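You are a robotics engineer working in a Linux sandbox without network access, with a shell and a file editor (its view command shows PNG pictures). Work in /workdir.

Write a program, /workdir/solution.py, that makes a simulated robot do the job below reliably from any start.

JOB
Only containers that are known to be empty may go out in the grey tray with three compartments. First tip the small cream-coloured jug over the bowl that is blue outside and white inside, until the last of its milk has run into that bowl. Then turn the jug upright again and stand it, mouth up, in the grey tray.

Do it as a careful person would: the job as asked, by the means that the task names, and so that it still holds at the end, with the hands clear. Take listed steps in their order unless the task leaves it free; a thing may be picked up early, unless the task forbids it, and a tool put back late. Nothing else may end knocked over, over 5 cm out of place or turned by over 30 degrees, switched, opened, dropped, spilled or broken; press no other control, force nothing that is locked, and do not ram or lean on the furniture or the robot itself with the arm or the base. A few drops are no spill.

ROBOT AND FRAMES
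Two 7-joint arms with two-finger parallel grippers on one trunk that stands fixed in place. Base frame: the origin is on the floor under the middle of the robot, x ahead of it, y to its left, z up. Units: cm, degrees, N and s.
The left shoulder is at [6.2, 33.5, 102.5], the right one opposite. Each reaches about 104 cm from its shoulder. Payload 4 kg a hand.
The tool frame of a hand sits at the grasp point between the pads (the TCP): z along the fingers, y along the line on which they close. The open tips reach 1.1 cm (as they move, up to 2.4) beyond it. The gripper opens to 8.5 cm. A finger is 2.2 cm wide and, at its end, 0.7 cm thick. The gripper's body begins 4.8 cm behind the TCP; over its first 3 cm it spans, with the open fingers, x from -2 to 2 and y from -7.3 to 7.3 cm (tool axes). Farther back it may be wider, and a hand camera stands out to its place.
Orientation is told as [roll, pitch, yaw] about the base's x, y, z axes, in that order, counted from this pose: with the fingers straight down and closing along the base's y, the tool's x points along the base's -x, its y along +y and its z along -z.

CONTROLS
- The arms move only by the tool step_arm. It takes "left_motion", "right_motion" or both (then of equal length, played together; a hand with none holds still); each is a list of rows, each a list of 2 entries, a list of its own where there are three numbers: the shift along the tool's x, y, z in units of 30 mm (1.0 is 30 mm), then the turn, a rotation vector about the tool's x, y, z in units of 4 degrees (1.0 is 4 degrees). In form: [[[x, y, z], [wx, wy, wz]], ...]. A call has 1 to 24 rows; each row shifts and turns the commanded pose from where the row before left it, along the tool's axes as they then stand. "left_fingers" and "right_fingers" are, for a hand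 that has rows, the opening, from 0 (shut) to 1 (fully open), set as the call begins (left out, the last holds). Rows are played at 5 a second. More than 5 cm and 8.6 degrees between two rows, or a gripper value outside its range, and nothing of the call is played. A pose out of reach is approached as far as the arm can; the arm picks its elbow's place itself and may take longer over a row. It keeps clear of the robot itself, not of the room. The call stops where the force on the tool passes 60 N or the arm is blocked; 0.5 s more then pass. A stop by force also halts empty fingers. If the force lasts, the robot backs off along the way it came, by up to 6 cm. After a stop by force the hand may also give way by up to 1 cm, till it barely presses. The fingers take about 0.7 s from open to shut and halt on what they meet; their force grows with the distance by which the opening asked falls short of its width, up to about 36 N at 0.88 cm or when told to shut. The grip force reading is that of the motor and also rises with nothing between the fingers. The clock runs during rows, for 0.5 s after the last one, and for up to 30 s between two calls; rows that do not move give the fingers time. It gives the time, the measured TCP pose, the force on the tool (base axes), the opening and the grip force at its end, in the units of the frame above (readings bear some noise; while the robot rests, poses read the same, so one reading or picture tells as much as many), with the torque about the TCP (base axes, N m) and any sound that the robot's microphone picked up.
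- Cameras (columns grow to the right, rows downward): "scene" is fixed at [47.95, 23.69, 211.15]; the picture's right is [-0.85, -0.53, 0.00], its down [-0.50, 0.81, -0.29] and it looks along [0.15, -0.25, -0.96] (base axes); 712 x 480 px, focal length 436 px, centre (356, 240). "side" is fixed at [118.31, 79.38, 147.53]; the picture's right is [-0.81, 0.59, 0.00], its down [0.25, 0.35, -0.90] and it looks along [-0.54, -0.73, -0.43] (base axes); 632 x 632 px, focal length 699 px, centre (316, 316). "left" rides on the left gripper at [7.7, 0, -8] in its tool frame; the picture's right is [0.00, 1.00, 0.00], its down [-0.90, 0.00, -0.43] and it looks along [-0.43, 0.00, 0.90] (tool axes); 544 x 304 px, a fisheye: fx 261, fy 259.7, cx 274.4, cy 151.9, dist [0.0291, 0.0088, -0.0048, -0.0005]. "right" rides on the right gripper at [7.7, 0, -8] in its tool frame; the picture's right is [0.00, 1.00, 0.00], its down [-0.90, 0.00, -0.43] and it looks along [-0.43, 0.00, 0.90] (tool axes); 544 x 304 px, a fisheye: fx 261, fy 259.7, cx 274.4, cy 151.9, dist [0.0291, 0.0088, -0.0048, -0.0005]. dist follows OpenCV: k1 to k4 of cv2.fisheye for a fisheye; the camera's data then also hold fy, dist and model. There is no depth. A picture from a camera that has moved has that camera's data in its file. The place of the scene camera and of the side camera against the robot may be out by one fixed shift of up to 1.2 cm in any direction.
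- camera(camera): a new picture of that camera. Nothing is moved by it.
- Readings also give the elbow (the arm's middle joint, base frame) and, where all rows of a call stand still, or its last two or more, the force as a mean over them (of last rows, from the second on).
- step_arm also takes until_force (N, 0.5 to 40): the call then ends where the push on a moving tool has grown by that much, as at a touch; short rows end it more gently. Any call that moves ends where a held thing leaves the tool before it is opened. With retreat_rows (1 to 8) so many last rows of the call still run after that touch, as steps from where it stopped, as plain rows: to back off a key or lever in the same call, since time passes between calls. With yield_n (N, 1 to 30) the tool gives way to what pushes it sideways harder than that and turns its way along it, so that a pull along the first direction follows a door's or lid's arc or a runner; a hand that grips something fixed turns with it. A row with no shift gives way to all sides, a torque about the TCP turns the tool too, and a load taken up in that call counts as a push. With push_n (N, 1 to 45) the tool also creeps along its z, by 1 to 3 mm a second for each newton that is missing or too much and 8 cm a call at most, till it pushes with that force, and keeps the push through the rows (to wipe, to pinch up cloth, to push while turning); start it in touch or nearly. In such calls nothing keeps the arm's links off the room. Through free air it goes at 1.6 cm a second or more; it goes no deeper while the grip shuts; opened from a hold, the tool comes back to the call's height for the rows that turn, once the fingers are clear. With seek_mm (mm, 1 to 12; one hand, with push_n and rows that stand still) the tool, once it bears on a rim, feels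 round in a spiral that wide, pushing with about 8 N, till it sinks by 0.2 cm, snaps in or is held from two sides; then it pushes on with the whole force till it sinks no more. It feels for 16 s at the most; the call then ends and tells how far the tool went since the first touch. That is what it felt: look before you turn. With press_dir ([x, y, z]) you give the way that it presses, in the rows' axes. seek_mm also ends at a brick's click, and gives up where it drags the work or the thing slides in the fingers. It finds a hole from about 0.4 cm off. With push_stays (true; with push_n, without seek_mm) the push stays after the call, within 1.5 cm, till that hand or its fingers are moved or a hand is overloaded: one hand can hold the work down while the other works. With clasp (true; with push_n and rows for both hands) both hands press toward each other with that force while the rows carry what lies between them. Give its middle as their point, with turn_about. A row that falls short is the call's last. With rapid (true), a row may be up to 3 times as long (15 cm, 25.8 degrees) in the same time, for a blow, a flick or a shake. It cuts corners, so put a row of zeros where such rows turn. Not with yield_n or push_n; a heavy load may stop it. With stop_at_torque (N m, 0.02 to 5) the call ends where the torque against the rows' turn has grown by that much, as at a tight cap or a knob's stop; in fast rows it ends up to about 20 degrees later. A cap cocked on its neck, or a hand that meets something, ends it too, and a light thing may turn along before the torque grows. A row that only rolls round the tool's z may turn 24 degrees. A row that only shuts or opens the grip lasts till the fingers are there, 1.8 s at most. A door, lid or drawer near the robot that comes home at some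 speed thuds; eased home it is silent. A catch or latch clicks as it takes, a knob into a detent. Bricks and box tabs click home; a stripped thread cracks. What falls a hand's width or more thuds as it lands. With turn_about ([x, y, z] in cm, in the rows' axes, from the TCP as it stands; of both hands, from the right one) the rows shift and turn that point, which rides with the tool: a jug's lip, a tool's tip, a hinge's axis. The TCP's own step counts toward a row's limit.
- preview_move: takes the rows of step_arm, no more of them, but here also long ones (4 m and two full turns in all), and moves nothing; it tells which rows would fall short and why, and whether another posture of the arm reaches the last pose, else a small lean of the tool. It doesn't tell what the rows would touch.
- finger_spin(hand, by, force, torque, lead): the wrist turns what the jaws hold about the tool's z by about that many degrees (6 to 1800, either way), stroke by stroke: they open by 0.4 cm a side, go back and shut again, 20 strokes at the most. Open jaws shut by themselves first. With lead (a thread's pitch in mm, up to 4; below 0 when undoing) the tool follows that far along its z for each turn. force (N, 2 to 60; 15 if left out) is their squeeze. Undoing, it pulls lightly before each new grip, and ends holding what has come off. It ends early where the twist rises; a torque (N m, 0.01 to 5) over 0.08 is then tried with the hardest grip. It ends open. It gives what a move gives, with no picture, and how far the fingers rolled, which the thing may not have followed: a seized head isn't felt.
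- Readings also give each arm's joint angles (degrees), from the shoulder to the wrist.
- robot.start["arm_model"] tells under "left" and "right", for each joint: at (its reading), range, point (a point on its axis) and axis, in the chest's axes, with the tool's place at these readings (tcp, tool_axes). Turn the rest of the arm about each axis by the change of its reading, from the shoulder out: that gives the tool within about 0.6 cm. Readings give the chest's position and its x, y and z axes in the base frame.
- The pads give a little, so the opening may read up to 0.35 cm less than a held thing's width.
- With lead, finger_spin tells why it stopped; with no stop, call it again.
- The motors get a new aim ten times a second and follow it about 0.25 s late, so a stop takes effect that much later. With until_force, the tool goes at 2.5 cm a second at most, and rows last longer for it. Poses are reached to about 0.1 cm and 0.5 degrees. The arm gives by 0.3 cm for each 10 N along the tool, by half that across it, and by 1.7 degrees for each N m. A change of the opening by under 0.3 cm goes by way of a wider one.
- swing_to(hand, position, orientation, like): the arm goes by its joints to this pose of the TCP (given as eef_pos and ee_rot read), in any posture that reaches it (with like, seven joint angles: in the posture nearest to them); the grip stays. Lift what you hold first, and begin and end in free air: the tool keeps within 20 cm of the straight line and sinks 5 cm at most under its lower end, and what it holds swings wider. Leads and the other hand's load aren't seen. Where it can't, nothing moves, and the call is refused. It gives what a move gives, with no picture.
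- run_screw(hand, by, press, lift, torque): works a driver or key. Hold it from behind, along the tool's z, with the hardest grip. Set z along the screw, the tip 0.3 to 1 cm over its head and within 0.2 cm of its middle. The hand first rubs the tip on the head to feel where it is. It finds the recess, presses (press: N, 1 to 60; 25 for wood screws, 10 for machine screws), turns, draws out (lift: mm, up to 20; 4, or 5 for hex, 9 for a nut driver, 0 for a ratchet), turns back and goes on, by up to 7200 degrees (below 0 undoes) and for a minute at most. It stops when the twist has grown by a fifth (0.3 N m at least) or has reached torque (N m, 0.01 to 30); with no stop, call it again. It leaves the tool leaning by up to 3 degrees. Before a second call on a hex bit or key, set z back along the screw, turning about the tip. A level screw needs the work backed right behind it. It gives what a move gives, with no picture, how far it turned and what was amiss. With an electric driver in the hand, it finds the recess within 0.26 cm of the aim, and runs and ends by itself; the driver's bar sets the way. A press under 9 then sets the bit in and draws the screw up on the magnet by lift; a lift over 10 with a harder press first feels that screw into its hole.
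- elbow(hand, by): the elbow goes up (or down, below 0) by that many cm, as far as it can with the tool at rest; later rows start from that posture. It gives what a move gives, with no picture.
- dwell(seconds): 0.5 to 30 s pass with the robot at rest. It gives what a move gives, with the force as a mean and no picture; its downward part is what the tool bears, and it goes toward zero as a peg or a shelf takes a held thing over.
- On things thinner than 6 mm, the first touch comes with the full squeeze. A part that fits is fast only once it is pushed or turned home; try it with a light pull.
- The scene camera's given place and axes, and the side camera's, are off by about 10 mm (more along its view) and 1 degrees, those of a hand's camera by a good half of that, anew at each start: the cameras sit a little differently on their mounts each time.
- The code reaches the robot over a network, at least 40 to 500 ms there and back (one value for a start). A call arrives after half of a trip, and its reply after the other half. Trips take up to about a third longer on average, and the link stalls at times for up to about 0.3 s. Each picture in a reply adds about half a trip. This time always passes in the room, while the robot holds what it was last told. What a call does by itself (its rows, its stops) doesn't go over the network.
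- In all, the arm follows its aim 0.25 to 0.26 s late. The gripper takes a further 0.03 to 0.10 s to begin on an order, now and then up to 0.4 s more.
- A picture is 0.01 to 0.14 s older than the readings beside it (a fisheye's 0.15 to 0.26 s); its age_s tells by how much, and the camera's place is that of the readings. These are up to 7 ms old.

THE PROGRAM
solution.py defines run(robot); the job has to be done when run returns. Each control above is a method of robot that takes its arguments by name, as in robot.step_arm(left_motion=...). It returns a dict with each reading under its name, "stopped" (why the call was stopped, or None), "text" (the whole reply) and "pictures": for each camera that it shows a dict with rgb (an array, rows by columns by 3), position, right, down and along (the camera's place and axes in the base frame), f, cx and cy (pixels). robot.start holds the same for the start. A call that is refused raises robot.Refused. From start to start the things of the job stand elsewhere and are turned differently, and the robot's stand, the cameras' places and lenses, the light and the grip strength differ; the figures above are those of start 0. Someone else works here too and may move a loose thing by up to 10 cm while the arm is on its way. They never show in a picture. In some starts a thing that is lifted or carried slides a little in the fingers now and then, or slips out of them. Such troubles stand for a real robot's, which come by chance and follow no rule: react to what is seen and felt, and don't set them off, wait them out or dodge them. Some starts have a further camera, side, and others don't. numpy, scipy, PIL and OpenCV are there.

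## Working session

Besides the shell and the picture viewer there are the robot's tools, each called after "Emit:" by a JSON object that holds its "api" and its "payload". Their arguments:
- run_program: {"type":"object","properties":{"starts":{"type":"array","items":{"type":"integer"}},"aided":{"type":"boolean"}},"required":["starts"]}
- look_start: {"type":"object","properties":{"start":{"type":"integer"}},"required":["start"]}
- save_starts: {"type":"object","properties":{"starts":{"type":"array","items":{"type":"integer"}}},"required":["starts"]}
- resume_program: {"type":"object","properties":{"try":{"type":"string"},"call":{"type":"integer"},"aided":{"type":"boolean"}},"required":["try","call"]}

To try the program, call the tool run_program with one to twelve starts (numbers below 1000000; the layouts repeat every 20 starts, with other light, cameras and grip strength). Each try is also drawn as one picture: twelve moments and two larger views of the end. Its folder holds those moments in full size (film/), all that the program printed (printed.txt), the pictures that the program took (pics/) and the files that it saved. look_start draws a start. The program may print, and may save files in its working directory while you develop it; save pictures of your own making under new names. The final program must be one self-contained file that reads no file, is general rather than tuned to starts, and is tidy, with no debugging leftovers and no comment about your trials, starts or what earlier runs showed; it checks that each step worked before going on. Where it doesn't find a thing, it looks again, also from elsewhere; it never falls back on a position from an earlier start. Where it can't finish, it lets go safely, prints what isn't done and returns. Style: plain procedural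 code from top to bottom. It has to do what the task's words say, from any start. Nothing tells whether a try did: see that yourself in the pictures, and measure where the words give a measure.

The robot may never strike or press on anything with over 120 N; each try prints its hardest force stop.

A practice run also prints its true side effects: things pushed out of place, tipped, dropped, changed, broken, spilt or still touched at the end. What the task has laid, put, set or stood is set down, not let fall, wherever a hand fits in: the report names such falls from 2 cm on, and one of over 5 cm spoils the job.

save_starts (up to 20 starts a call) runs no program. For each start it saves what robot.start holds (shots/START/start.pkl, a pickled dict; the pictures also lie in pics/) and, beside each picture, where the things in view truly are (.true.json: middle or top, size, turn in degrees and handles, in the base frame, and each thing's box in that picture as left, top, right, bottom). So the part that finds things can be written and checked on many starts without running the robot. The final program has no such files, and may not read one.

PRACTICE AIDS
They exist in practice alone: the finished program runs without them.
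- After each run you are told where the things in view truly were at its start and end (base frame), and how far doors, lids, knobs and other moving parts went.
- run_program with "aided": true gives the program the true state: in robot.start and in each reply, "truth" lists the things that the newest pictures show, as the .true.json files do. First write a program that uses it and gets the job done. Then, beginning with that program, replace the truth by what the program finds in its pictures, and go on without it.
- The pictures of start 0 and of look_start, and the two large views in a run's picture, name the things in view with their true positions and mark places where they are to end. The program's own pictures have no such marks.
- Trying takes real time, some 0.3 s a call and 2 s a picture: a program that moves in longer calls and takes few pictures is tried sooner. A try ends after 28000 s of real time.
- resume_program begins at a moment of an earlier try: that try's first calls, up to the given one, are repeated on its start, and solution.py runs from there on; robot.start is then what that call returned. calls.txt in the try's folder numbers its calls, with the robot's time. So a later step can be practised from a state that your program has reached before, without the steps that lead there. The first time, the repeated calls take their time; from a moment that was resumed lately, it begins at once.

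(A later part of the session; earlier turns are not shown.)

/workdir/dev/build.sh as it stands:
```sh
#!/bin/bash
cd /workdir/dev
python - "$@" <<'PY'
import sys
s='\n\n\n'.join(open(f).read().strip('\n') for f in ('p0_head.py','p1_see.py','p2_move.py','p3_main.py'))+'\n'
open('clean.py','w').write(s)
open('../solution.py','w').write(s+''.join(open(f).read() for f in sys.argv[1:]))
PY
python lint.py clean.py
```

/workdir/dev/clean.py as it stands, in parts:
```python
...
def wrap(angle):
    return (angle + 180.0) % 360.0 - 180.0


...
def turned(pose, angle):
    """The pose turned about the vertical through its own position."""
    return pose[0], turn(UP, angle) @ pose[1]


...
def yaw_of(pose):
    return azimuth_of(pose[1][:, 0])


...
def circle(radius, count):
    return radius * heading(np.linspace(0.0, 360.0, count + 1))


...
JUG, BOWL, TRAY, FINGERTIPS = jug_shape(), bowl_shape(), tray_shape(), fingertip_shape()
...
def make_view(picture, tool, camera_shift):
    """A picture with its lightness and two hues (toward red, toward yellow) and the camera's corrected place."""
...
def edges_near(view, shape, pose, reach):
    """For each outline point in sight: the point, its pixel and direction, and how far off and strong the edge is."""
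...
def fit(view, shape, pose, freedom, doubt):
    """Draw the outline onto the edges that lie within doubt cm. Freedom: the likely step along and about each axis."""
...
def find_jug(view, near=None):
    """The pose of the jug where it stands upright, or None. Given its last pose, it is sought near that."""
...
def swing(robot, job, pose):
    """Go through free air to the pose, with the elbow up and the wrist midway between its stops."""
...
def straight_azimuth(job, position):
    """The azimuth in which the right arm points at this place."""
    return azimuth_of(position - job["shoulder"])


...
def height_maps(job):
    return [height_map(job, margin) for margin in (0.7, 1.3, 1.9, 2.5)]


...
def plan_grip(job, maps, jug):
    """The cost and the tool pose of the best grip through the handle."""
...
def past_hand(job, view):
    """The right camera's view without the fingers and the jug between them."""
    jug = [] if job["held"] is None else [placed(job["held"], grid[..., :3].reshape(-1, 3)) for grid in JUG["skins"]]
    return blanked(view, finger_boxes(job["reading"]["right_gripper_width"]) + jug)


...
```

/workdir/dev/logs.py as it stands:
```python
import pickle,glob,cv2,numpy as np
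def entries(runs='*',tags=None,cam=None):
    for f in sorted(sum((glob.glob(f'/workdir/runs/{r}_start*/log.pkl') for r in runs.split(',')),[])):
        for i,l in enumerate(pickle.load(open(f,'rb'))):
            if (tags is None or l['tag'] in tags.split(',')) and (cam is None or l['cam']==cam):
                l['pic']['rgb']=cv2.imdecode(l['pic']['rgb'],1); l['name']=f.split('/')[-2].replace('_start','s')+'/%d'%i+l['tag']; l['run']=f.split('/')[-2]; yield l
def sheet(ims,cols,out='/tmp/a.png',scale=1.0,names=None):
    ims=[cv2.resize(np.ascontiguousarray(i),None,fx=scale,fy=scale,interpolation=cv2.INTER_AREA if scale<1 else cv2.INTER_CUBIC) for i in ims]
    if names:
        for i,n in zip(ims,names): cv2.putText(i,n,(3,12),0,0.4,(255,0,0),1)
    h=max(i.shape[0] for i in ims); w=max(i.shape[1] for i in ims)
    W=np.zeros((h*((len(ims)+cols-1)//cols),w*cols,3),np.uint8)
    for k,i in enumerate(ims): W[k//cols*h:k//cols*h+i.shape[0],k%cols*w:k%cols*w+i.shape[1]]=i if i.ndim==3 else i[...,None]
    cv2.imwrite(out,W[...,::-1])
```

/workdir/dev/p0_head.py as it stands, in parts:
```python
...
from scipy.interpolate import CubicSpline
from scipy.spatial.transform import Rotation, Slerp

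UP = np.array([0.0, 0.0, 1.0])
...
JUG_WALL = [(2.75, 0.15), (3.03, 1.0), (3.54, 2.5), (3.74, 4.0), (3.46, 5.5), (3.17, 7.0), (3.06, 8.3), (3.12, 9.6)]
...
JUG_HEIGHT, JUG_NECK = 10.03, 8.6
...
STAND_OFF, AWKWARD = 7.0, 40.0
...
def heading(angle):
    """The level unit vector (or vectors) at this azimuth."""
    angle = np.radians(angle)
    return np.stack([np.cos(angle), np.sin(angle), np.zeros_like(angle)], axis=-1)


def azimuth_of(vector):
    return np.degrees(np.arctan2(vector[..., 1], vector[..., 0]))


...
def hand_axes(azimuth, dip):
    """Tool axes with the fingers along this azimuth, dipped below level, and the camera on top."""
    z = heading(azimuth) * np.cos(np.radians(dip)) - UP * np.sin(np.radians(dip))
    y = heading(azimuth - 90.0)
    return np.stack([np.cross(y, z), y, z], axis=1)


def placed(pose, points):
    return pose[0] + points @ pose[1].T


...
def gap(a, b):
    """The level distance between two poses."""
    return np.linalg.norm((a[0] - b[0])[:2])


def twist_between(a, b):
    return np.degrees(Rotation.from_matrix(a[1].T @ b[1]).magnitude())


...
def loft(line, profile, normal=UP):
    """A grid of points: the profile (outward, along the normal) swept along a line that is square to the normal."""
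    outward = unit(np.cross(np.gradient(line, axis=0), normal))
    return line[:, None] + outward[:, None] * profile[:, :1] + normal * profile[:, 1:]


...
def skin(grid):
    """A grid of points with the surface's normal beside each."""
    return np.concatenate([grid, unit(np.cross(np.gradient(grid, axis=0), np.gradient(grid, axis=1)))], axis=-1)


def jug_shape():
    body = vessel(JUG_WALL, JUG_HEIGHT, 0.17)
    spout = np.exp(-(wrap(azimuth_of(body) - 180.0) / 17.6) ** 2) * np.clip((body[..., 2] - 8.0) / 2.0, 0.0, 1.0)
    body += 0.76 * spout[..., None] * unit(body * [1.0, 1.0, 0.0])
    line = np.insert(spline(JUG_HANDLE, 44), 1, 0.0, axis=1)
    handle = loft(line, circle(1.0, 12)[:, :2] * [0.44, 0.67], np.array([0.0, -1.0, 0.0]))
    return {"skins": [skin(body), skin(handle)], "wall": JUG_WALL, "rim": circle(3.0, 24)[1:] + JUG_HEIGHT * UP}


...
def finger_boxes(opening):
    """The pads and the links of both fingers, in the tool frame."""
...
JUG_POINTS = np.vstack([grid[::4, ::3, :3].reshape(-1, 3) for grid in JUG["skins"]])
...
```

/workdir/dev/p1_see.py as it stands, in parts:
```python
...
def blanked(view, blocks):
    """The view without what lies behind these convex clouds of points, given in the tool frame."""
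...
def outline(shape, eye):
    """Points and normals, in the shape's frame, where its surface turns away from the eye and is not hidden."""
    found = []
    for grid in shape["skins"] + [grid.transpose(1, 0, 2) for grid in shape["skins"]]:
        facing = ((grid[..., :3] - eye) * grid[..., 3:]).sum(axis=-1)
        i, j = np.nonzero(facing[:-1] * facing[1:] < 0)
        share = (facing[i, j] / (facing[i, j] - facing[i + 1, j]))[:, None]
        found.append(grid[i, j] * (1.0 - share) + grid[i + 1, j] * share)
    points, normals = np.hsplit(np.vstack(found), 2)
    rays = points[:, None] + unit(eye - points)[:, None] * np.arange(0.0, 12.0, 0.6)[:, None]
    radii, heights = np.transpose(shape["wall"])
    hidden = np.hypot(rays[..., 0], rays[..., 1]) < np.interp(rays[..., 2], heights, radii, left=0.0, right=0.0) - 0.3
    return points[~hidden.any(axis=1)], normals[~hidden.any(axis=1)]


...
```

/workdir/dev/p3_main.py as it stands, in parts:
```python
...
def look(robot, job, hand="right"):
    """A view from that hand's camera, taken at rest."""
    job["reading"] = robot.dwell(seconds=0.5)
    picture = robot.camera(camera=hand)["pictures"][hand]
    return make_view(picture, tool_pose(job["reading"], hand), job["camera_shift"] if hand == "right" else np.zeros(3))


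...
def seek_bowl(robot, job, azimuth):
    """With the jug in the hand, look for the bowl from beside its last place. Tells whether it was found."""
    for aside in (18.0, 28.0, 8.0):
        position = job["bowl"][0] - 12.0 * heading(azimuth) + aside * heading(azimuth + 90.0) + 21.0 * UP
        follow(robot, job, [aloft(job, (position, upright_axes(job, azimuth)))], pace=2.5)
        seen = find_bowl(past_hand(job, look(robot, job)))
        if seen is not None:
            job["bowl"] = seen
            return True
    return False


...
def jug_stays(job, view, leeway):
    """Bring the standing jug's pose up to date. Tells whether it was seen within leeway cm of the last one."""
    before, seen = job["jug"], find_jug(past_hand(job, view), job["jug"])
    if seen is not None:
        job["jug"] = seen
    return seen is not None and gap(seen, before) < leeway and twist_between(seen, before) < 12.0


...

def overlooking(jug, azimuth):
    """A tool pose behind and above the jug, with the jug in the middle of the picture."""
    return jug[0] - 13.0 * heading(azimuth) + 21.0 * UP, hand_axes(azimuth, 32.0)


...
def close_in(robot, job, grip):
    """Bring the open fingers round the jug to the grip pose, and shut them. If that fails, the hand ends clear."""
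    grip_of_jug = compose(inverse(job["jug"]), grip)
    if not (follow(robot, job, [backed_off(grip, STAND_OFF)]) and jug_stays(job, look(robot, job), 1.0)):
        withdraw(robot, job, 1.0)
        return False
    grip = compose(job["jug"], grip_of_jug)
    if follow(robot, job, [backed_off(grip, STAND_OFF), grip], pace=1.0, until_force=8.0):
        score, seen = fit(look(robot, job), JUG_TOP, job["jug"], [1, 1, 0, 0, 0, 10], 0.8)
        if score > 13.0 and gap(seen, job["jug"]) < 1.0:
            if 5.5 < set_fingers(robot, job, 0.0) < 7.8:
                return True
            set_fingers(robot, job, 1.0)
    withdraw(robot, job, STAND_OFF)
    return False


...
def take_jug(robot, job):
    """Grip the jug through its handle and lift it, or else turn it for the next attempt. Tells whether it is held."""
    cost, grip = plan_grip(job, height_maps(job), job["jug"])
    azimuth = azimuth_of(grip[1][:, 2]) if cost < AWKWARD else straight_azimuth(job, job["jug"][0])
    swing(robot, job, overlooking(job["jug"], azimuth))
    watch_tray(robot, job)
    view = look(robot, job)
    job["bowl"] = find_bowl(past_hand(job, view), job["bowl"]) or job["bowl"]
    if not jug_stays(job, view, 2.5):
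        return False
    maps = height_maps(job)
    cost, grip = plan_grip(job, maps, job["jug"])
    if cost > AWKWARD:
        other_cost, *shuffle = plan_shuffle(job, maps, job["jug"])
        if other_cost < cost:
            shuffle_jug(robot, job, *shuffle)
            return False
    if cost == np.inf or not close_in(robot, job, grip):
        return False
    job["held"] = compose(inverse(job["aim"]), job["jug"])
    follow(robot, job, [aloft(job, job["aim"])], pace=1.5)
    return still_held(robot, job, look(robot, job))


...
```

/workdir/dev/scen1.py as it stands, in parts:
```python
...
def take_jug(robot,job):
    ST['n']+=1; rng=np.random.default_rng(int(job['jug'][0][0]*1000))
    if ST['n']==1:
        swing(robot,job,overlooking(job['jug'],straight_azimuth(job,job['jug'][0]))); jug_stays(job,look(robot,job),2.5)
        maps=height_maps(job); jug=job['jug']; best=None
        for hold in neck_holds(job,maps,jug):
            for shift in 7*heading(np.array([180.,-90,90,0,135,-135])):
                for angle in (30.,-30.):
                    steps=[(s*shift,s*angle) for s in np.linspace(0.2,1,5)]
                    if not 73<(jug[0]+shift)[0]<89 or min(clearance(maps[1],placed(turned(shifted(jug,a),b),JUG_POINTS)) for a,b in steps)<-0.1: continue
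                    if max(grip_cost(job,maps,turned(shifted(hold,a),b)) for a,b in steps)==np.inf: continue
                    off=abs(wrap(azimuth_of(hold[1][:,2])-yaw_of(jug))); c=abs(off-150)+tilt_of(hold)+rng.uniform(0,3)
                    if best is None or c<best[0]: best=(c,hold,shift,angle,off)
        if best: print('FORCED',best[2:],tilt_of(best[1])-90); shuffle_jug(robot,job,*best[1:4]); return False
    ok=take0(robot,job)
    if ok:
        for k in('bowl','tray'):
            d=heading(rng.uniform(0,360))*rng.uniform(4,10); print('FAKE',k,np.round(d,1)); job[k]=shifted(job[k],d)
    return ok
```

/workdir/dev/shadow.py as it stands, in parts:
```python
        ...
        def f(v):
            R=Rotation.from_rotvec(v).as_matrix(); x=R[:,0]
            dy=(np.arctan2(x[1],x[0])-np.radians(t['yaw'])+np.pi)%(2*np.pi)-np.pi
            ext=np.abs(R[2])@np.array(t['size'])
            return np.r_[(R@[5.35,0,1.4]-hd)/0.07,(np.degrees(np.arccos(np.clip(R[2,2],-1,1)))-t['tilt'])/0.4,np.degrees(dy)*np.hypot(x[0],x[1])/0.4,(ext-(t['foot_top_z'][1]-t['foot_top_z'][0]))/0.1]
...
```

```bash
cd /workdir/runs; cut -c1-130 013_start44/notes.txt | head -75; echo ......; grep -v "find_\|^ [0-9]* left" 013_start45/notes.txt | cut -c1-130 | head -90
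```

```text
> calibrate_camera
 0 right t=16 w=8.51 g=0 q=[ 37   5  24  98  30  21 -36] ez=144 fz=0.20
    find_camera_shift 50/-99/-99 [ 0.37 -0.21 -0.32]
 1 right t=20 w=8.51 g=0 q=[ 65  12  44  93  33  26 -48] ez=144 fz=-0.40
    find_camera_shift 51/-99/-99 [ 0.38 -0.22 -0.33]
< calibrate_camera None
> survey
 2 right t=27 w=8.51 g=0 q=[-20 -18 -52 112  35  32 -59] ez=142 fz=-0.70
    find_jug 126/58/89 err [-0.5  -0.77] -3
    find_bowl 72/-99/-99 err [-0.45 -0.31] 0
    find_tray 70/-99/-99 err [-0.08 -0.41] 0
< survey True
 3 left t=32 w=8.51 g=0 q=[-20 -18 -52 112  35  32 -59] ez=142 fz=-0.20
    find_tray 73/37/-99 err [-0.3  0.1] 0
 4 right t=38 w=8.51 g=0 q=[19 25 -1 87 -2 10  2] ez=141 fz=0.20
    find_jug 134/-99/98 err [ 0.   -0.41] -1
FORCED (array([ 4.2862638e-16, -7.0000000e+00,  0.0000000e+00]), 30.0, np.float64(45.0)) 25.00000000000003
> shuffle_jug
>> close_in
 5 right t=42 w=8.51 g=0 q=[ 51  46  40  84 -15  -4 -16] ez=131 fz=-0.50
    find_jug 114/-99/90 err [ 0.07 -0.25] -1
 6 right t=48 w=8.51 g=0 q=[ 44  55  36  70 -14  -1 -17] ez=127 fz=0.10
<< close_in True
< shuffle_jug None
> survey
 7 right t=66 w=8.53 g=0 q=[-22 -18 -53 112  34  32 -58] ez=142 fz=0.00
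MOVED jug [-0.  -7.2  0. ] 30
    find_jug 106/62/104 err [-0.43 -0.6 ] -2
    find_bowl 72/-99/-99 err [-0.44 -0.3 ] 0
    find_tray 67/38/-99 err [-0.17 -0.58] 0
< survey True
 8 left t=72 w=8.53 g=0 q=[-22 -18 -53 112  34  32 -58] ez=142 fz=0.60
    find_tray 74/-99/-99 err [-0.36  0.12] 0
> take_jug
 9 left t=78 w=8.53 g=0 q=[14 23 -2 92  0  8  1] ez=141 fz=-0.60
    find_tray 74/-99/-99 err [-0.37  0.11] 0
 10 right t=81 w=8.53 g=0 q=[14 23 -2 92  0  8  1] ez=141 fz=0.70
    find_bowl 4/-99/-99 NONE
    find_jug 109/25/106 err [-0.04 -0.3 ] -11
>> close_in
 11 right t=87 w=8.53 g=0 q=[-23  76 -72  42   8  52  71] ez=113 fz=-0.10
    find_jug 130/-99/80 err [ 0.14 -0.16] -0
  SHORT [-1.  -1.8  0.7] 2 [ -4  85 -77   1  13  80  80]
  SHORT [ 0.5  1.6 -5.6] 0 [-10  78 -75   1  10  87  76]
<< close_in False
< take_jug False
> survey
 12 right t=106 w=8.53 g=0 q=[-22 -18 -53 112  34  32 -58] ez=142 fz=0.40
    find_jug 109/57/105 err [-0.47 -0.58] 12
    find_bowl 73/-99/-99 err [-0.45 -0.31] 0
    find_tray 68/37/-99 err [-0.16 -0.56] 0
< survey True
 13 left t=112 w=8.53 g=0 q=[-22 -18 -53 112  34  32 -58] ez=142 fz=-1.00
    find_tray 74/-99/-99 err [-0.35  0.11] 0
> take_jug
 14 left t=118 w=8.53 g=0 q=[14 22 -2 92 -1  8  1] ez=141 fz=-0.50
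    find_tray 74/-99/-99 err [-0.38  0.12] 0
 15 right t=121 w=8.53 g=0 q=[14 22 -2 92 -1  8  1] ez=141 fz=0.30
    find_bowl none NONE
    find_jug 111/23/104 err [-0.05 -0.32] -11
< take_jug False
> survey
 16 right t=127 w=8.53 g=0 q=[-21 -18 -53 112  34  33 -59] ez=142 fz=0.30
    find_jug 109/59/105 err [-0.45 -0.61] 13
    find_bowl 73/-99/-99 err [-0.44 -0.32] 0
    find_tray 68/38/-99 err [-0.18 -0.59] 0
< survey True
 17 left t=133 w=8.53 g=0 q=[-21 -18 -53 112  34  33 -59] ez=142 fz=0.00
    find_tray 74/37/-99 err [-0.34  0.1 ] 0
> take_jug
 18 left t=140 w=8.53 g=0 q=[12 23 -4 92  4  8 -3] ez=141 fz=-0.30
    find_tray 74/6/-99 err [-0.36  0.11] 0
 19 right t=142 w=8.53 g=0 q=[12 23 -4 92  4  8 -3] ez=141 fz=0.40
    find_bowl none NONE
    find_jug 107/33/101 err [-0.02 -0.32] -11
......
> calibrate_camera
 0 right t=16 w=8.50 g=0 q=[ 39   5  26  98  27  21 -34] ez=145 fz=0.00
 1 right t=20 w=8.50 g=0 q=[ 65  12  44  92  32  27 -48] ez=143 fz=-0.90
< calibrate_camera None
> survey
 2 right t=27 w=8.50 g=0 q=[-21 -18 -53 112  35  32 -59] ez=143 fz=0.60
< survey True
 4 right t=38 w=8.50 g=0 q=[ 14  14  -3 104  -2   4   3] ez=143 fz=0.30
FORCED (array([-4.94974747,  4.94974747,  0.        ]), 30.0, np.float64(150.0)) 40.0
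> shuffle_jug
>> close_in
 5 right t=43 w=8.50 g=0 q=[  6  30 -12  89  -1  12   9] ez=139 fz=0.10
 6 right t=49 w=8.50 g=0 q=[  9  39 -10  82   0  10   8] ez=136 fz=1.20
<< close_in True
< shuffle_jug None
> survey
 7 right t=68 w=8.50 g=0 q=[-21 -18 -53 112  34  32 -58] ez=142 fz=0.30
MOVED jug [-5.   5.1  0. ] 31
< survey True
> take_jug
 10 right t=86 w=8.50 g=0 q=[ 88  30  62  95  26  28 -66] ez=139 fz=0.60
>> close_in
 11 right t=91 w=8.50 g=0 q=[ 84  62  74 104  19  -5 -82] ez=121 fz=0.30
 12 right t=97 w=8.50 g=0 q=[ 74  66  70  97  18  -8 -81] ez=119 fz=0.20
<< close_in True
 13 right t=103 w=7.00 g=24 q=[ 73  50  66  91  24   3 -73] ez=129 fz=-2.20
< take_jug True
FAKE bowl [5.7 1.7 0. ]
FAKE tray [-0.9  6.7  0. ]
> pour
>> aim_at_bowl
 14 right t=112 w=6.89 g=22 q=[ 34  66  82 100  31 -46 -30] ez=119 fz=-2.90
>>> seek_bowl
 15 right t=120 w=6.89 g=22 q=[ 66  31  74 118  32 -30 -55] ez=138 fz=-2.50
 16 right t=124 w=6.89 g=22 q=[ 78  37  76 113  24 -19 -58] ez=136 fz=-2.20
 17 right t=129 w=6.89 g=22 q=[ 48  28  70 119  44 -42 -56] ez=139 fz=-2.40
<<< seek_bowl False
<< aim_at_bowl None
< pour False
> set_down
 18 right t=138 w=6.89 g=22 q=[ 58  49  59 105  30 -44 -60] ez=130 fz=-2.40
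  STOP step_arm stopped in row 19 (right hand): the force on the tool changed by as much as was asked; the commanded
  SHORT [ 0.2 -0.   1.6] 0 [ 40  53  51 100  46 -67 -56]
>> let_go
 20 right t=153 w=8.53 g=0 q=[ 40  53  50 100  46 -68 -56] ez=127 fz=-0.20
<< let_go None
< set_down None
> survey
 21 right t=167 w=8.53 g=0 q=[-20 -18 -52 112  35  32 -59] ez=143 fz=0.30
< survey True
> take_jug
 24 right t=185 w=8.53 g=0 q=[-31  19 -50 105 -32   9  52] ez=142 fz=0.90
>> close_in
 25 right t=190 w=8.53 g=0 q=[-31  58 -67 112 -12 -32  63] ez=125 fz=-0.30
 26 right t=196 w=8.53 g=0 q=[-23  63 -63 101 -12 -28  65] ez=122 fz=0.50
<< close_in True
 27 right t=201 w=7.03 g=25 q=[-23  47 -60  96 -24 -15  63] ez=132 fz=-3.60
< take_jug True
FAKE bowl [-2.2  4.   0. ]
FAKE tray [-7.  -6.8  0. ]
> pour
>> aim_at_bowl
 28 right t=210 w=6.72 g=24 q=[-34  39 -38 114 -17 -50  89] ez=135 fz=-2.20
>>> seek_bowl
 29 right t=221 w=6.72 g=23 q=[ -7  11 -31 130 -33 -41  23] ez=144 fz=-3.00
 30 right t=225 w=6.72 g=23 q=[ 10  18 -35 123 -55 -53  38] ez=143 fz=-2.30
<<< seek_bowl True
 31 right t=236 w=6.72 g=24 q=[-13  35  -2 111  -2 -45  56] ez=137 fz=-3.00
<< aim_at_bowl 1.0257511455818111
  weight [-0.5, 0.3, -2.6]
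 32 right t=249 w=6.73 g=22 q=[ 18  46  27 114 -20 -68 118] ez=132 fz=-2.30
< pour True
> set_down
 33 right t=268 w=6.63 g=22 q=[ 37  59 -20  63 -53 -42  54] ez=124 fz=-2.50
 35 right t=280 w=6.63 g=22 q=[ 23  60 -23  68 -28 -39  38] ez=124 fz=-2.90
  STOP step_arm stopped in row 22 (right hand): the force on the tool changed by as much as was asked; the commanded
  SHORT [ 0.1 -0.2  0.8] 0 [ 23  65 -23  67 -23 -42  34]
>> let_go
 37 right t=296 w=8.50 g=0 q=[ 23  65 -23  67 -23 -42  34] ez=120 fz=-0.10
<< let_go None
< set_down None
> survey
 38 right t=312 w=8.50 g=0 q=[-22 -18 -53 112  33  32 -58] ez=143 fz=-0.70
< survey True
Done: the milk is in the bowl and the jug stands in the tray.
```

```bash
cd /workdir/dev; grep -A1 -h "^ [0-9]* right" ../runs/013_start*/notes.txt >/dev/null; for s in 42 45 46 50 59; do echo $s; awk '/>+ seek_bowl/{p=1} p{print} /<+ seek_bowl/{p=0}' ../runs/013_start$s/notes.txt | grep find_; done; cat > t_pre.py <<'E'
from logs import *
exec(open('clean.py').read())
ims=[];names=[]
for l in entries('013'):
    if l['tag']=='seek_bowl' and len(ims)<9:
        im=l['pic']['rgb'].copy(); v=make_view(l['pic'],l['tool'],l['shift']); v=past_hand({'held':l['held'],'reading':{'right_gripper_width':l['width']}},v)
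        im[np.isnan(v['colours'][...,0])]//=2; ims.append(im); names.append(l['name'])
for l in entries('013'):
    if l['name'] in ('013s44/7survey','013s44/10take_jug','013s44/11close_in'): ims.append(l['pic']['rgb']); names.append(l['name'])
sheet(ims,3,names=names,scale=0.9)
E
python t_pre.py
```

```text
42
    find_bowl -6/-99/-99 NONE
    find_bowl 64/-99/-99 err [ 0.08 -0.13] 0
45
    find_bowl none NONE
    find_bowl none NONE
    find_bowl none NONE
    find_bowl none NONE
    find_bowl 45/-99/-99 err [ 0.34 -0.04] 0
46
    find_bowl none NONE
    find_bowl 59/-99/-99 err [-0.25 -0.09] 0
50
    find_bowl none NONE
    find_bowl 35/-99/-99 err [ 0.36 -0.31] 0
59
    find_bowl none NONE
    find_bowl 41/-99/-99 err [-0.24  0.04] 0
```

View /tmp/a.png

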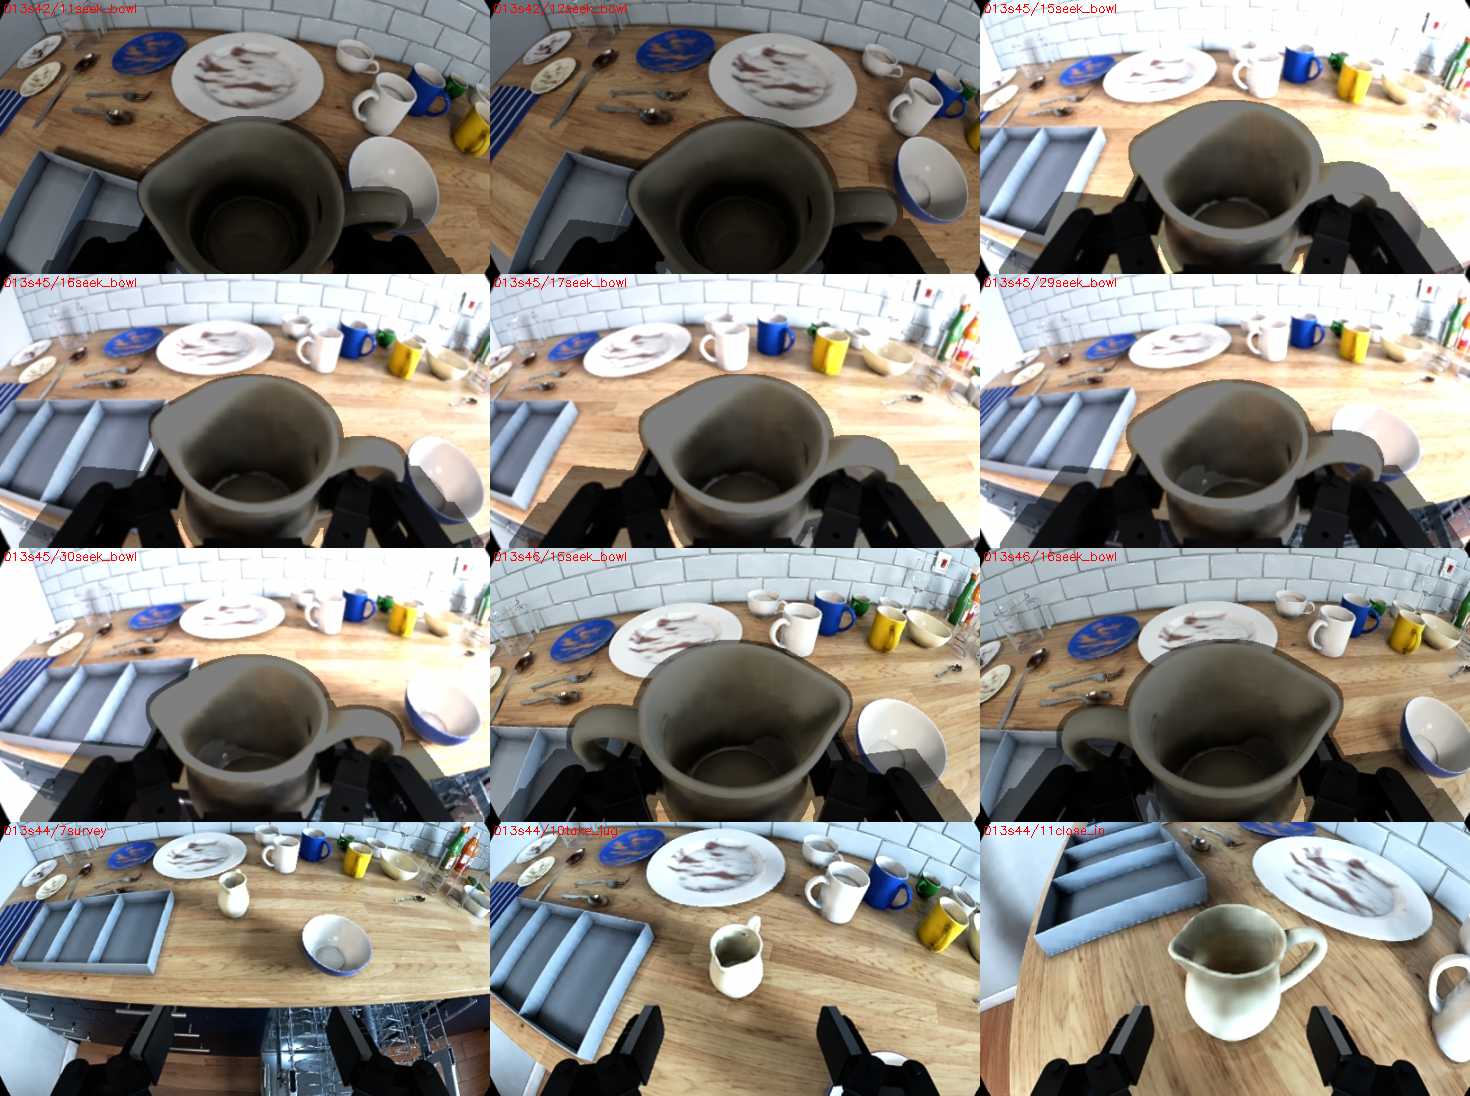

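```bash
cd /workdir/dev; cat > t_pre.py <<'E'
from logs import *
exec(open('clean.py').read())
ims=[];names=[]
for l in entries('013'):
    if l['name'] in ('013s44/12survey','013s44/10take_jug'):
        v=make_view(l['pic'],l['tool'],l['shift']); T=l['things']['jug']
        p=find_jug(v,T); 
        print([ (a,round(fit(v,JUG,turned(p,wrap(yaw_of(T)-yaw_of(p))+a),[1,1,0,0,0,1e-3],0.3)[0])) for a in range(-20,21,2)])
        for a in (-11,0,12):
            s,q=fit(v,JUG,turned(p,wrap(yaw_of(T)-yaw_of(p))+a),[1,1,0,0,0,1e-3],0.3)
            im=cv2.resize(l['pic']['rgb'],None,fx=5,fy=5,interpolation=cv2.INTER_CUBIC)
            pts,px,ac,off,st=edges_near(v,JUG,q,5)
            for w,o,t in zip(px,off,st): cv2.circle(im,tuple((w*5).astype(int)),1,(0,200,0) if abs(o)<1.6 and t>0.3 else (255,0,0),-1)
            c=(px.mean(0)*5).astype(int); ims.append(im[max(c[1]-250,0):c[1]+280,c[0]-220:c[0]+220]); names.append('%s %d s=%.0f n=%d'%(l['name'],a,s,len(px)))
sheet(ims,3,names=names)
E
python t_pre.py
```

```text
[(-20, 82), (-18, 89), (-16, 95), (-14, 100), (-12, 106), (-10, 107), (-8, 101), (-6, 92), (-4, 101), (-2, 107), (0, 109), (2, 98), (4, 91), (6, 90), (8, 88), (10, 88), (12, 95), (14, 104), (16, 100), (18, 89), (20, 80)]
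[(-20, 87), (-18, 88), (-16, 94), (-14, 97), (-12, 99), (-10, 98), (-8, 100), (-6, 101), (-4, 104), (-2, 105), (0, 105), (2, 99), (4, 94), (6, 94), (8, 99), (10, 107), (12, 108), (14, 102), (16, 95), (18, 94), (20, 95)]
```

View /tmp/a.png

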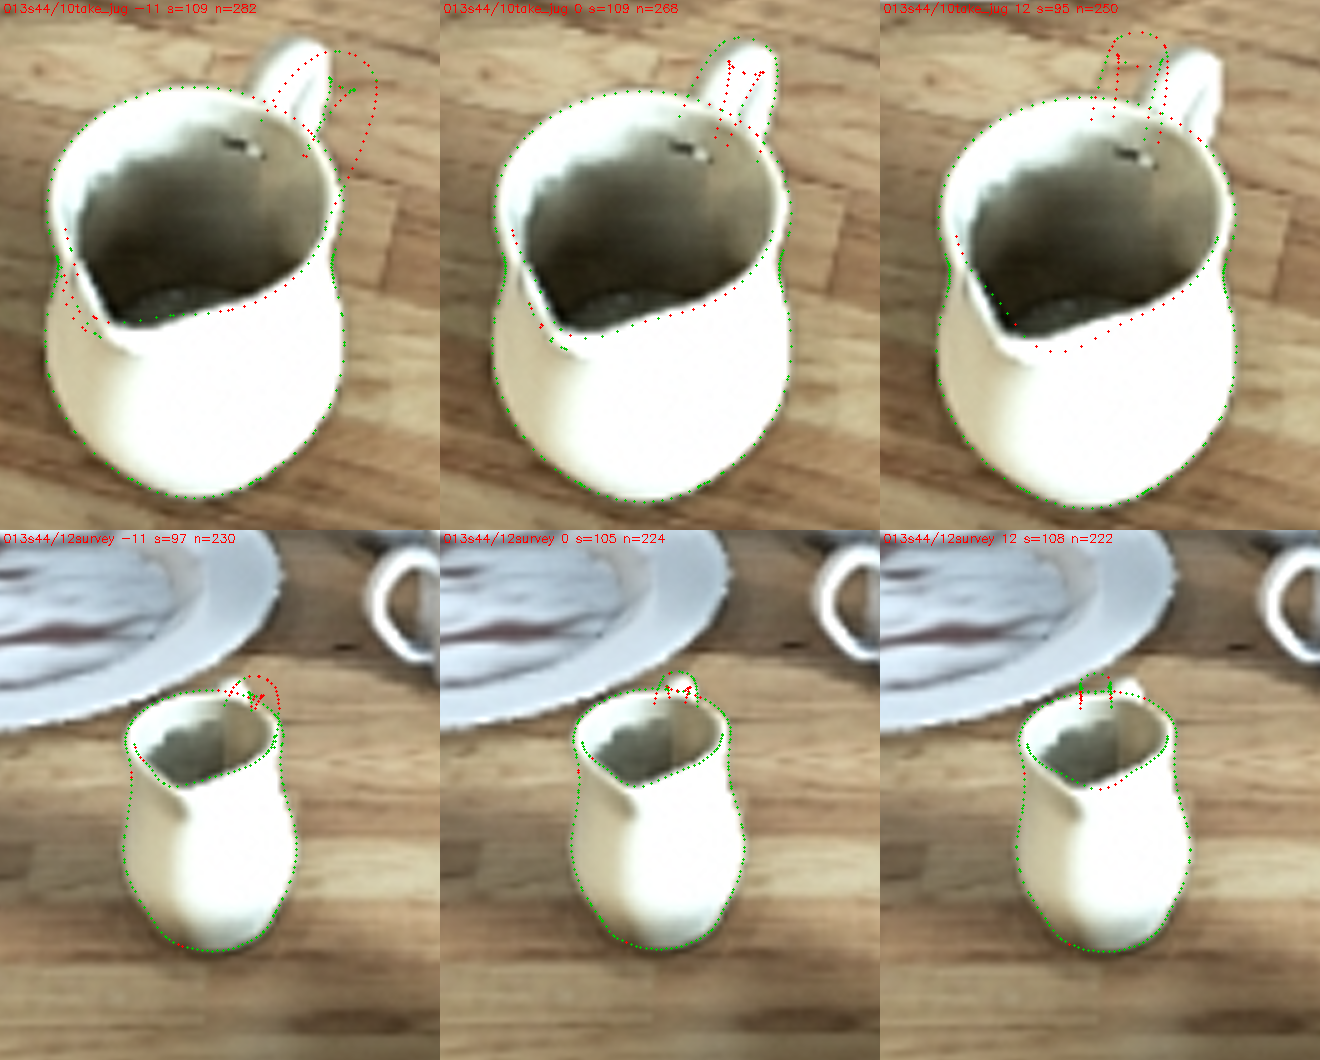

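```bash
cd /workdir/dev; cp clean.py old_clean.py; cat > sub.py <<'E'
def sub(f,*pairs):
    s=open(f).read()
    for a,b in pairs:
        assert s.count(a)==1,(f,a,s.count(a))
        s=s.replace(a,b)
    open(f,'w').write(s)
E
python - <<'E'
from sub import sub
sub('p0_head.py',
 ('from scipy.spatial.transform import','from scipy.spatial import KDTree\nfrom scipy.spatial.transform import'),
 ('''    handle = loft(line, circle(1.0, 12)[:, :2] * [0.44, 0.67], np.array([0.0, -1.0, 0.0]))
    return {"skins": [skin(body), skin(handle)], "wall": JUG_WALL, "rim": circle(3.0, 24)[1:] + JUG_HEIGHT * UP}''',
 '''    handle = loft(line, circle(1.0, 12)[:, :2] * [0.44, 0.67], np.array([0.0, -1.0, 0.0]))
    return {"skins": [skin(body), skin(handle)], "wall": JUG_WALL, "rim": circle(3.0, 24)[1:] + JUG_HEIGHT * UP,
            "core": KDTree(np.vstack([line + [0.0, y, 0.0] for y in (-0.23, 0.0, 0.23)]))}'''))
sub('p1_see.py',
 ('''    return points[~hidden.any(axis=1)]''','''    if "core" in shape:
        hidden |= np.isfinite(shape["core"].query(rays, distance_upper_bound=0.38)[0])
    return points[~hidden.any(axis=1)]'''))
E
bash build.sh
cat > t_yaw.py <<'E'
import sys,time
from logs import *
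exec(open(sys.argv[1]).read())
F=[0]; b0=best_of
def best_of(fits,least): F[0]=sorted(fits,key=lambda f:-f[0]); return b0(fits,least)
seen=set(); t0=time.time(); n=0
for l in entries('011,012,013',tags='survey,take_jug,close_in,run',cam='right'):
    T=l['things'].get('jug')
    if T is None or l['width']<8 or gap(l['tool'],T)<3: continue
    key=(l['run'],l['tag'],tuple(np.round(T[0])),tuple(np.round(l['tool'][0]/3)))
    if key in seen: continue
    seen.add(key); n+=1
    v=blanked(make_view(l['pic'],l['tool'],l['shift']),finger_boxes(8.5))
    p=find_jug(v,None if l['tag']=='survey' else l['job']['jug']); o=F[0]
    if p is None: print(l['name'],'NONE',[round(x[0]) for x in o[:2]]); continue
    print(l['name'],'%.0f %.0f %.0f  %.1f %.0f view %.0f'%(o[0][0],max([f[0] for f in o if gap(f[1],p)>2]+[-99]),max([f[0] for f in o if gap(f[1],p)<2 and twist_between(f[1],p)>8]+[-99]),gap(p,T),wrap(yaw_of(p)-yaw_of(T)),wrap(yaw_of(T)-azimuth_of(T[0]-v['position']))))
print('time',(time.time()-t0)/n)
E
(python t_yaw.py old_clean.py > /tmp/o.txt &  python t_yaw.py clean.py > /tmp/n.txt; wait); paste /tmp/o.txt <(cut -d' ' -f2- /tmp/n.txt) | awk '{d=$2-$4; e=$9-$11; if (d<15 || e<15 || $6>3 || $6<-3|| $13>3 || $13<-3 || $9<80 || NF<15) print}'; wc -l /tmp/n.txt
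```

```text
undefined: [] unused: []
long lines: [] lines 986
011s20/14survey 128 55 86  0.7 4 view 77	104 47 75  0.7 5 view 77
011s22/2survey 91 48 64  0.2 -4 view -95	77 42 59  0.2 -3 view -95
011s22/14survey 83 49 67  0.5 -1 view -84	75 48 68  0.5 -4 view -84
011s38/5take_jug 106 24 95  0.2 1 view -23	112 25 90  0.2 1 view -23
012s24/7survey 122 -99 67  0.3 -4 view -78	109 -99 67  0.3 -4 view -78
012s24/28survey 96 -99 85  0.6 -3 view -109	87 -99 70  0.7 -0 view -109
012s25/7survey 89 31 80  0.5 -10 view -175	87 24 80  0.5 -9 view -175
012s32/2survey 88 24 60  0.5 -4 view -85	67 20 56  0.5 -3 view -85
012s32/23survey 107 -99 90  0.7 -2 view -113	98 -99 88  0.7 -1 view -113
012s36/22survey 80 27 62  1.6 7 view 73	68 27 60  1.7 7 view 73
012s39/2survey 125 55 93  0.5 3 view 111	108 48 91  0.5 4 view 111
012s39/24survey 108 56 81  0.6 6 view 58	102 49 79  0.6 5 view 58
013s44/7survey 106 62 104  0.7 -2 view -13	105 54 100  0.7 -2 view -13
013s44/10take_jug 109 25 106  0.3 -11 view -25	113 23 104  0.3 -0 view -25
013s45/38survey 82 34 74  0.7 -1 view -110	75 30 67  0.7 0 view -110
013s50/7survey 89 28 79  0.2 -9 view -173	105 20 80  0.2 2 view -173
013s50/30survey 101 28 78  0.4 6 view 66	90 26 71  0.4 6 view 66
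time 1.1035563945770264	1.4656166755236113
105 /tmp/n.txt
```

```bash
cd /workdir/dev; python - <<'E'
from sub import sub
sub('p0_head.py',('(-0.23, 0.0, 0.23)','(-0.2, 0.0, 0.2)'))
sub('p1_see.py',('distance_upper_bound=0.38','distance_upper_bound=0.32'))
E
bash build.sh; python t_yaw.py clean.py > /tmp/n.txt;  paste /tmp/o.txt <(cut -d' ' -f2- /tmp/n.txt) | awk '{d=$2-$4; e=$9-$11; if (d<15 || e<15 || $6>3 || $6<-3|| $13>3 || $13<-3 || $9<80 || NF<15) print}'; wc -l /tmp/n.txt
```

```text
undefined: [] unused: []
long lines: [] lines 986
011s20/14survey 128 55 86  0.7 4 view 77	128 52 81  0.7 4 view 77
011s22/2survey 91 48 64  0.2 -4 view -95	91 48 61  0.2 -4 view -95
011s38/5take_jug 106 24 95  0.2 1 view -23	112 24 89  0.2 1 view -23
012s24/7survey 122 -99 67  0.3 -4 view -78	122 -99 64  0.3 -4 view -78
012s24/28survey 96 -99 85  0.6 -3 view -109	96 -99 85  0.7 -3 view -109
012s25/7survey 89 31 80  0.5 -10 view -175	87 30 81  0.5 -9 view -175
012s32/2survey 88 24 60  0.5 -4 view -85	88 20 60  0.5 -5 view -85
012s36/22survey 80 27 62  1.6 7 view 73	81 27 62  1.6 7 view 73
012s39/24survey 108 56 81  0.6 6 view 58	108 51 80  0.6 6 view 58
013s44/7survey 106 62 104  0.7 -2 view -13	105 62 95  0.7 -2 view -13
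013s44/10take_jug 109 25 106  0.3 -11 view -25	113 22 104  0.3 -0 view -25
013s45/38survey 82 34 74  0.7 -1 view -110	83 34 74  0.7 -2 view -110
013s50/7survey 89 28 79  0.2 -9 view -173	106 30 79  0.2 2 view -173
013s50/30survey 101 28 78  0.4 6 view 66	101 29 77  0.4 6 view 66
time 1.1035563945770264	1.811620790224809
105 /tmp/n.txt
```

```bash
cd /workdir/dev; python - <<'E'
from sub import sub
sub('p3_main.py',
 ('''Tells whether it was seen within leeway cm of the last one."""''','''Tells whether it was seen, with no part shifted by leeway cm."""'''),
 ('''    if seen is not None:
        job["jug"] = seen
    return seen is not None and gap(seen, before) < leeway and twist_between(seen, before) < 12.0
''','''    if seen is None:
        return False
    job["jug"] = seen
    return np.linalg.norm(placed(seen, JUG_POINTS) - placed(before, JUG_POINTS), axis=1).max() < leeway
'''),
 ('''def overlooking(jug, azimuth):
    """A tool pose behind and above the jug, with the jug in the middle of the picture."""
    return jug[0] - 13.0 * heading(azimuth) + 21.0 * UP, hand_axes(azimuth, 32.0)
''','''def overlooking(job):
    """A tool pose behind and above the jug, which shows its handle from the side as far as the arm allows."""
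    straight = straight_azimuth(job, job["jug"][0])
    azimuth = straight + np.clip((yaw_of(job["jug"]) - straight) % 180.0 - 90.0, -30.0, 30.0)
    return job["jug"][0] - 13.0 * heading(azimuth) + 21.0 * UP, hand_axes(azimuth, 32.0)
'''),
 ('''    cost, grip = plan_grip(job, height_maps(job), job["jug"])
    azimuth = azimuth_of(grip[1][:, 2]) if cost < AWKWARD else straight_azimuth(job, job["jug"][0])
    swing(robot, job, overlooking(job["jug"], azimuth))
''','''    swing(robot, job, overlooking(job))
'''),
 ('jug_stays(job, view, 2.5)','jug_stays(job, view, 4.0)'),
 ('jug_stays(job, look(robot, job), 1.0)','jug_stays(job, look(robot, job), 1.5)'),
 ('''    for aside in (18.0, 28.0, 8.0):
        position = job["bowl"][0] - 12.0 * heading(azimuth) + aside * heading(azimuth + 90.0) + 21.0 * UP
''','''    for back, aside in ((18.0, 30.0), (18.0, 40.0), (26.0, 30.0)):
        position = job["bowl"][0] - back * heading(azimuth) + aside * heading(azimuth + 90.0) + 17.0 * UP
'''))
sub('scen1.py',("overlooking(job['jug'],straight_azimuth(job,job['jug'][0]))","overlooking(job)"))
E
bash build.sh shadow.py scen1.py
```

```text
undefined: [] unused: []
long lines: [] lines 987
```

Emit:
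{"api": "run_program", "payload": {"starts": [64,65,57,54,48,51,58,47], "aided": true}}

```text
start 64: the program ran to its end; ended at 212 s after 87 calls; force stops 0; side effects: none; picture: runs/014_start64/film.png
truly, at the start (base frame, cm): milk jug middle [89.0, -4.1, 96.0], turned -38.0 degrees; clean cereal bowl middle [72.4, -31.6, 94.4], turned -138.0 degrees; cutlery tray middle [80.0, 30.0, 93.2], turned -90.0 degrees
truly, at the end (base frame, cm): milk jug middle [85.0, 13.4, 96.3], turned -71.0 degrees; clean cereal bowl middle [72.4, -31.6, 94.4], turned -138.0 degrees; cutlery tray middle [80.0, 30.0, 93.2], turned -90.0 degrees
truly, parts that move: cutlery drawer slides from 0 (shut) to 420 (open) mm: 0 at the start, 0 to 0 on the way, 0 at the end; left rack release button slides from 0 (shut) to 3 (open) mm: -0 at the start, -0 to -0 on the way, -0 at the end; bowl drawer slides from 0 (shut) to 420 (open) mm: 0 at the start, 0 to 0 on the way, 0 at the end; left folding tine row turns from 0 (shut) to 68 (open) degrees: 0 at the start, 0 to 0 on the way, 0 at the end
Done: the milk is in the bowl and the jug stands in the tray.

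start 65: the program ran to its end; ended at 256 s after 109 calls; force stops 0; side effects: none; picture: runs/014_start65/film.png
truly, at the start (base frame, cm): milk jug middle [78.2, -11.8, 96.0], turned -128.0 degrees; clean cereal bowl middle [76.1, -42.0, 94.4], turned -50.0 degrees; cutlery tray middle [81.1, 25.8, 93.0], turned 92.0 degrees
truly, at the end (base frame, cm): milk jug middle [83.3, 12.1, 96.3], turned 111.0 degrees; clean cereal bowl middle [76.1, -42.0, 94.4], turned -50.0 degrees; cutlery tray middle [81.1, 25.8, 93.0], turned 92.0 degrees
truly, parts that move: cutlery drawer slides from 0 (shut) to 420 (open) mm: 0 at the start, 0 to 0 on the way, 0 at the end; left rack release button slides from 0 (shut) to 3 (open) mm: -0 at the start, -0 to -0 on the way, -0 at the end; bowl drawer slides from 0 (shut) to 420 (open) mm: 0 at the start, 0 to 0 on the way, 0 at the end; left folding tine row turns from 0 (shut) to 68 (open) degrees: 0 at the start, 0 to 0 on the way, 0 at the end
Done: the milk is in the bowl and the jug stands in the tray.

start 57: the program ran to its end; ended at 269 s after 113 calls; force stops 0; side effects: none; picture: runs/014_start57/film.png
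truly, at the start (base frame, cm): milk jug middle [69.5, -9.5, 96.0], turned -90.0 degrees; clean cereal bowl middle [70.1, -29.6, 94.4], turned 109.0 degrees; cutlery tray middle [80.0, 30.0, 93.2], turned -90.0 degrees
truly, at the end (base frame, cm): milk jug middle [85.1, 13.0, 96.3], turned -69.0 degrees; clean cereal bowl middle [70.1, -29.6, 94.4], turned 109.0 degrees; cutlery tray middle [80.0, 30.0, 93.2], turned -90.0 degrees; left rack release button middle [49.0, -24.5, 74.0], slid to -0.0 (shut 0.0, open 0.3)
truly, parts that move: left rack release button slides from 0 (shut) to 3 (open) mm: -0 at the start, -0 to -0 on the way, -0 at the end; cutlery drawer slides from 0 (shut) to 420 (open) mm: 0 at the start, 0 to 0 on the way, 0 at the end; left folding tine row turns from 0 (shut) to 68 (open) degrees: 0 at the start, 0 to 0 on the way, 0 at the end; bowl drawer slides from 0 (shut) to 420 (open) mm: 0 at the start, 0 to 0 on the way, 0 at the end
Done: the milk is in the bowl and the jug stands in the tray.

start 54: the program ran to its end; ended at 209 s after 89 calls; force stops 0; side effects: none; picture: runs/014_start54/film.png
truly, at the start (base frame, cm): milk jug middle [74.7, -25.0, 96.0], turned -108.0 degrees; clean cereal bowl middle [76.3, -52.6, 94.4], turned 112.0 degrees; cutlery tray middle [80.0, 20.0, 93.2], turned -90.0 degrees
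truly, at the end (base frame, cm): milk jug middle [85.2, 18.4, 96.4], turned -62.0 degrees; clean cereal bowl middle [76.3, -52.6, 94.4], turned 112.0 degrees; cutlery tray middle [80.0, 20.0, 93.2], turned -90.0 degrees
truly, parts that move: left rack release button slides from 0 (shut) to 3 (open) mm: -0 at the start, -0 to -0 on the way, -0 at the end; cutlery drawer slides from 0 (shut) to 420 (open) mm: 0 at the start, 0 to 0 on the way, 0 at the end; left folding tine row turns from 0 (shut) to 68 (open) degrees: 0 at the start, 0 to 0 on the way, 0 at the end; top kitchen unit drawer slides from 0 (shut) to 573 (open) mm: 0 at the start, 0 to 0 on the way, 0 at the end
Done: the milk is in the bowl and the jug stands in the tray.

start 48: the program ran to its end; ended at 400 s after 162 calls; force stops 0; side effects: none; picture: runs/014_start48/film.png
truly, at the start (base frame, cm): milk jug middle [88.5, -21.1, 96.0], turned -63.0 degrees; clean cereal bowl middle [83.6, -40.6, 94.4], turned -103.0 degrees; cutlery tray middle [80.0, 30.0, 93.2], turned -90.0 degrees
truly, at the end (base frame, cm): milk jug middle [83.2, 13.1, 96.3], turned -69.0 degrees; clean cereal bowl middle [83.6, -40.6, 94.4], turned -103.0 degrees; cutlery tray middle [80.0, 30.0, 93.2], turned -90.0 degrees
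truly, parts that move: cutlery drawer slides from 0 (shut) to 420 (open) mm: 0 at the start, 0 to 0 on the way, 0 at the end; left rack release button slides from 0 (shut) to 3 (open) mm: -0 at the start, -0 to -0 on the way, -0 at the end; left folding tine row turns from 0 (shut) to 68 (open) degrees: 0 at the start, 0 to 0 on the way, 0 at the end; bowl drawer slides from 0 (shut) to 420 (open) mm: 0 at the start, 0 to 0 on the way, 0 at the end
Done: the milk is in the bowl and the jug stands in the tray.

start 51: the program ran to its end; ended at 188 s after 90 calls; force stops 0; side effects: none; picture: runs/014_start51/film.png
truly, at the start (base frame, cm): milk jug middle [72.6, -11.0, 96.0], turned -155.0 degrees; clean cereal bowl middle [68.8, -40.0, 94.4], turned -89.0 degrees; cutlery tray middle [80.0, 25.0, 93.2], turned -90.0 degrees
truly, at the end (base frame, cm): milk jug middle [81.8, 23.9, 96.5], turned -63.0 degrees; clean cereal bowl middle [68.8, -40.0, 94.4], turned -89.0 degrees; cutlery tray middle [80.0, 25.0, 93.2], turned -90.0 degrees
truly, parts that move: cutlery drawer slides from 0 (shut) to 420 (open) mm: 0 at the start, 0 to 0 on the way, 0 at the end; left rack release button slides from 0 (shut) to 3 (open) mm: -0 at the start, -0 to -0 on the way, -0 at the end; left folding tine row turns from 0 (shut) to 68 (open) degrees: 0 at the start, 0 to 0 on the way, 0 at the end; top kitchen unit drawer slides from 0 (shut) to 573 (open) mm: 0 at the start, 0 to 0 on the way, 0 at the end
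Done: the milk is in the bowl and the jug stands in the tray.

start 58: the program ran to its end; ended at 274 s after 115 calls; force stops 0; side effects: none; picture: runs/014_start58/film.png
truly, at the start (base frame, cm): milk jug middle [78.0, -20.2, 96.0], turned -11.0 degrees; clean cereal bowl middle [70.8, -39.4, 94.4], turned 106.0 degrees; cutlery tray middle [80.0, 30.0, 93.2], turned -90.0 degrees
truly, at the end (base frame, cm): milk jug middle [82.3, 15.8, 96.4], turned 107.0 degrees; clean cereal bowl middle [70.8, -39.4, 94.4], turned 106.0 degrees; cutlery tray middle [80.0, 30.0, 93.2], turned -90.0 degrees
truly, parts that move: left rack release button slides from 0 (shut) to 3 (open) mm: -0 at the start, -0 to -0 on the way, -0 at the end; left folding tine row turns from 0 (shut) to 68 (open) degrees: 0 at the start, 0 to 0 on the way, 0 at the end; cutlery drawer slides from 0 (shut) to 420 (open) mm: 0 at the start, 0 to 0 on the way, 0 at the end; bowl drawer slides from 0 (shut) to 420 (open) mm: 0 at the start, 0 to 0 on the way, 0 at the end
Done: the milk is in the bowl and the jug stands in the tray.

start 47: the program ran to its end; ended at 153 s after 71 calls; force stops 0; side effects: none; picture: runs/014_start47/film.png
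truly, at the start (base frame, cm): milk jug middle [93.4, -14.3, 96.0], turned -87.0 degrees; clean cereal bowl middle [86.5, -43.9, 94.4], turned -49.0 degrees; cutlery tray middle [80.0, 20.0, 93.2], turned -90.0 degrees
truly, at the end (base frame, cm): milk jug middle [84.6, 17.4, 96.4], turned -69.0 degrees; clean cereal bowl middle [86.5, -43.9, 94.4], turned -49.0 degrees; cutlery tray middle [80.0, 20.0, 93.2], turned -90.0 degrees
truly, parts that move: cutlery drawer slides from 0 (shut) to 420 (open) mm: 0 at the start, 0 to 0 on the way, 0 at the end; bowl drawer slides from 0 (shut) to 420 (open) mm: 0 at the start, 0 to 0 on the way, 0 at the end; left rack release button slides from 0 (shut) to 3 (open) mm: -0 at the start, -0 to -0 on the way, -0 at the end; top kitchen unit drawer slides from 0 (shut) to 573 (open) mm: 0 at the start, 0 to 0 on the way, 0 at the end
Done: the milk is in the bowl and the jug stands in the tray.
```

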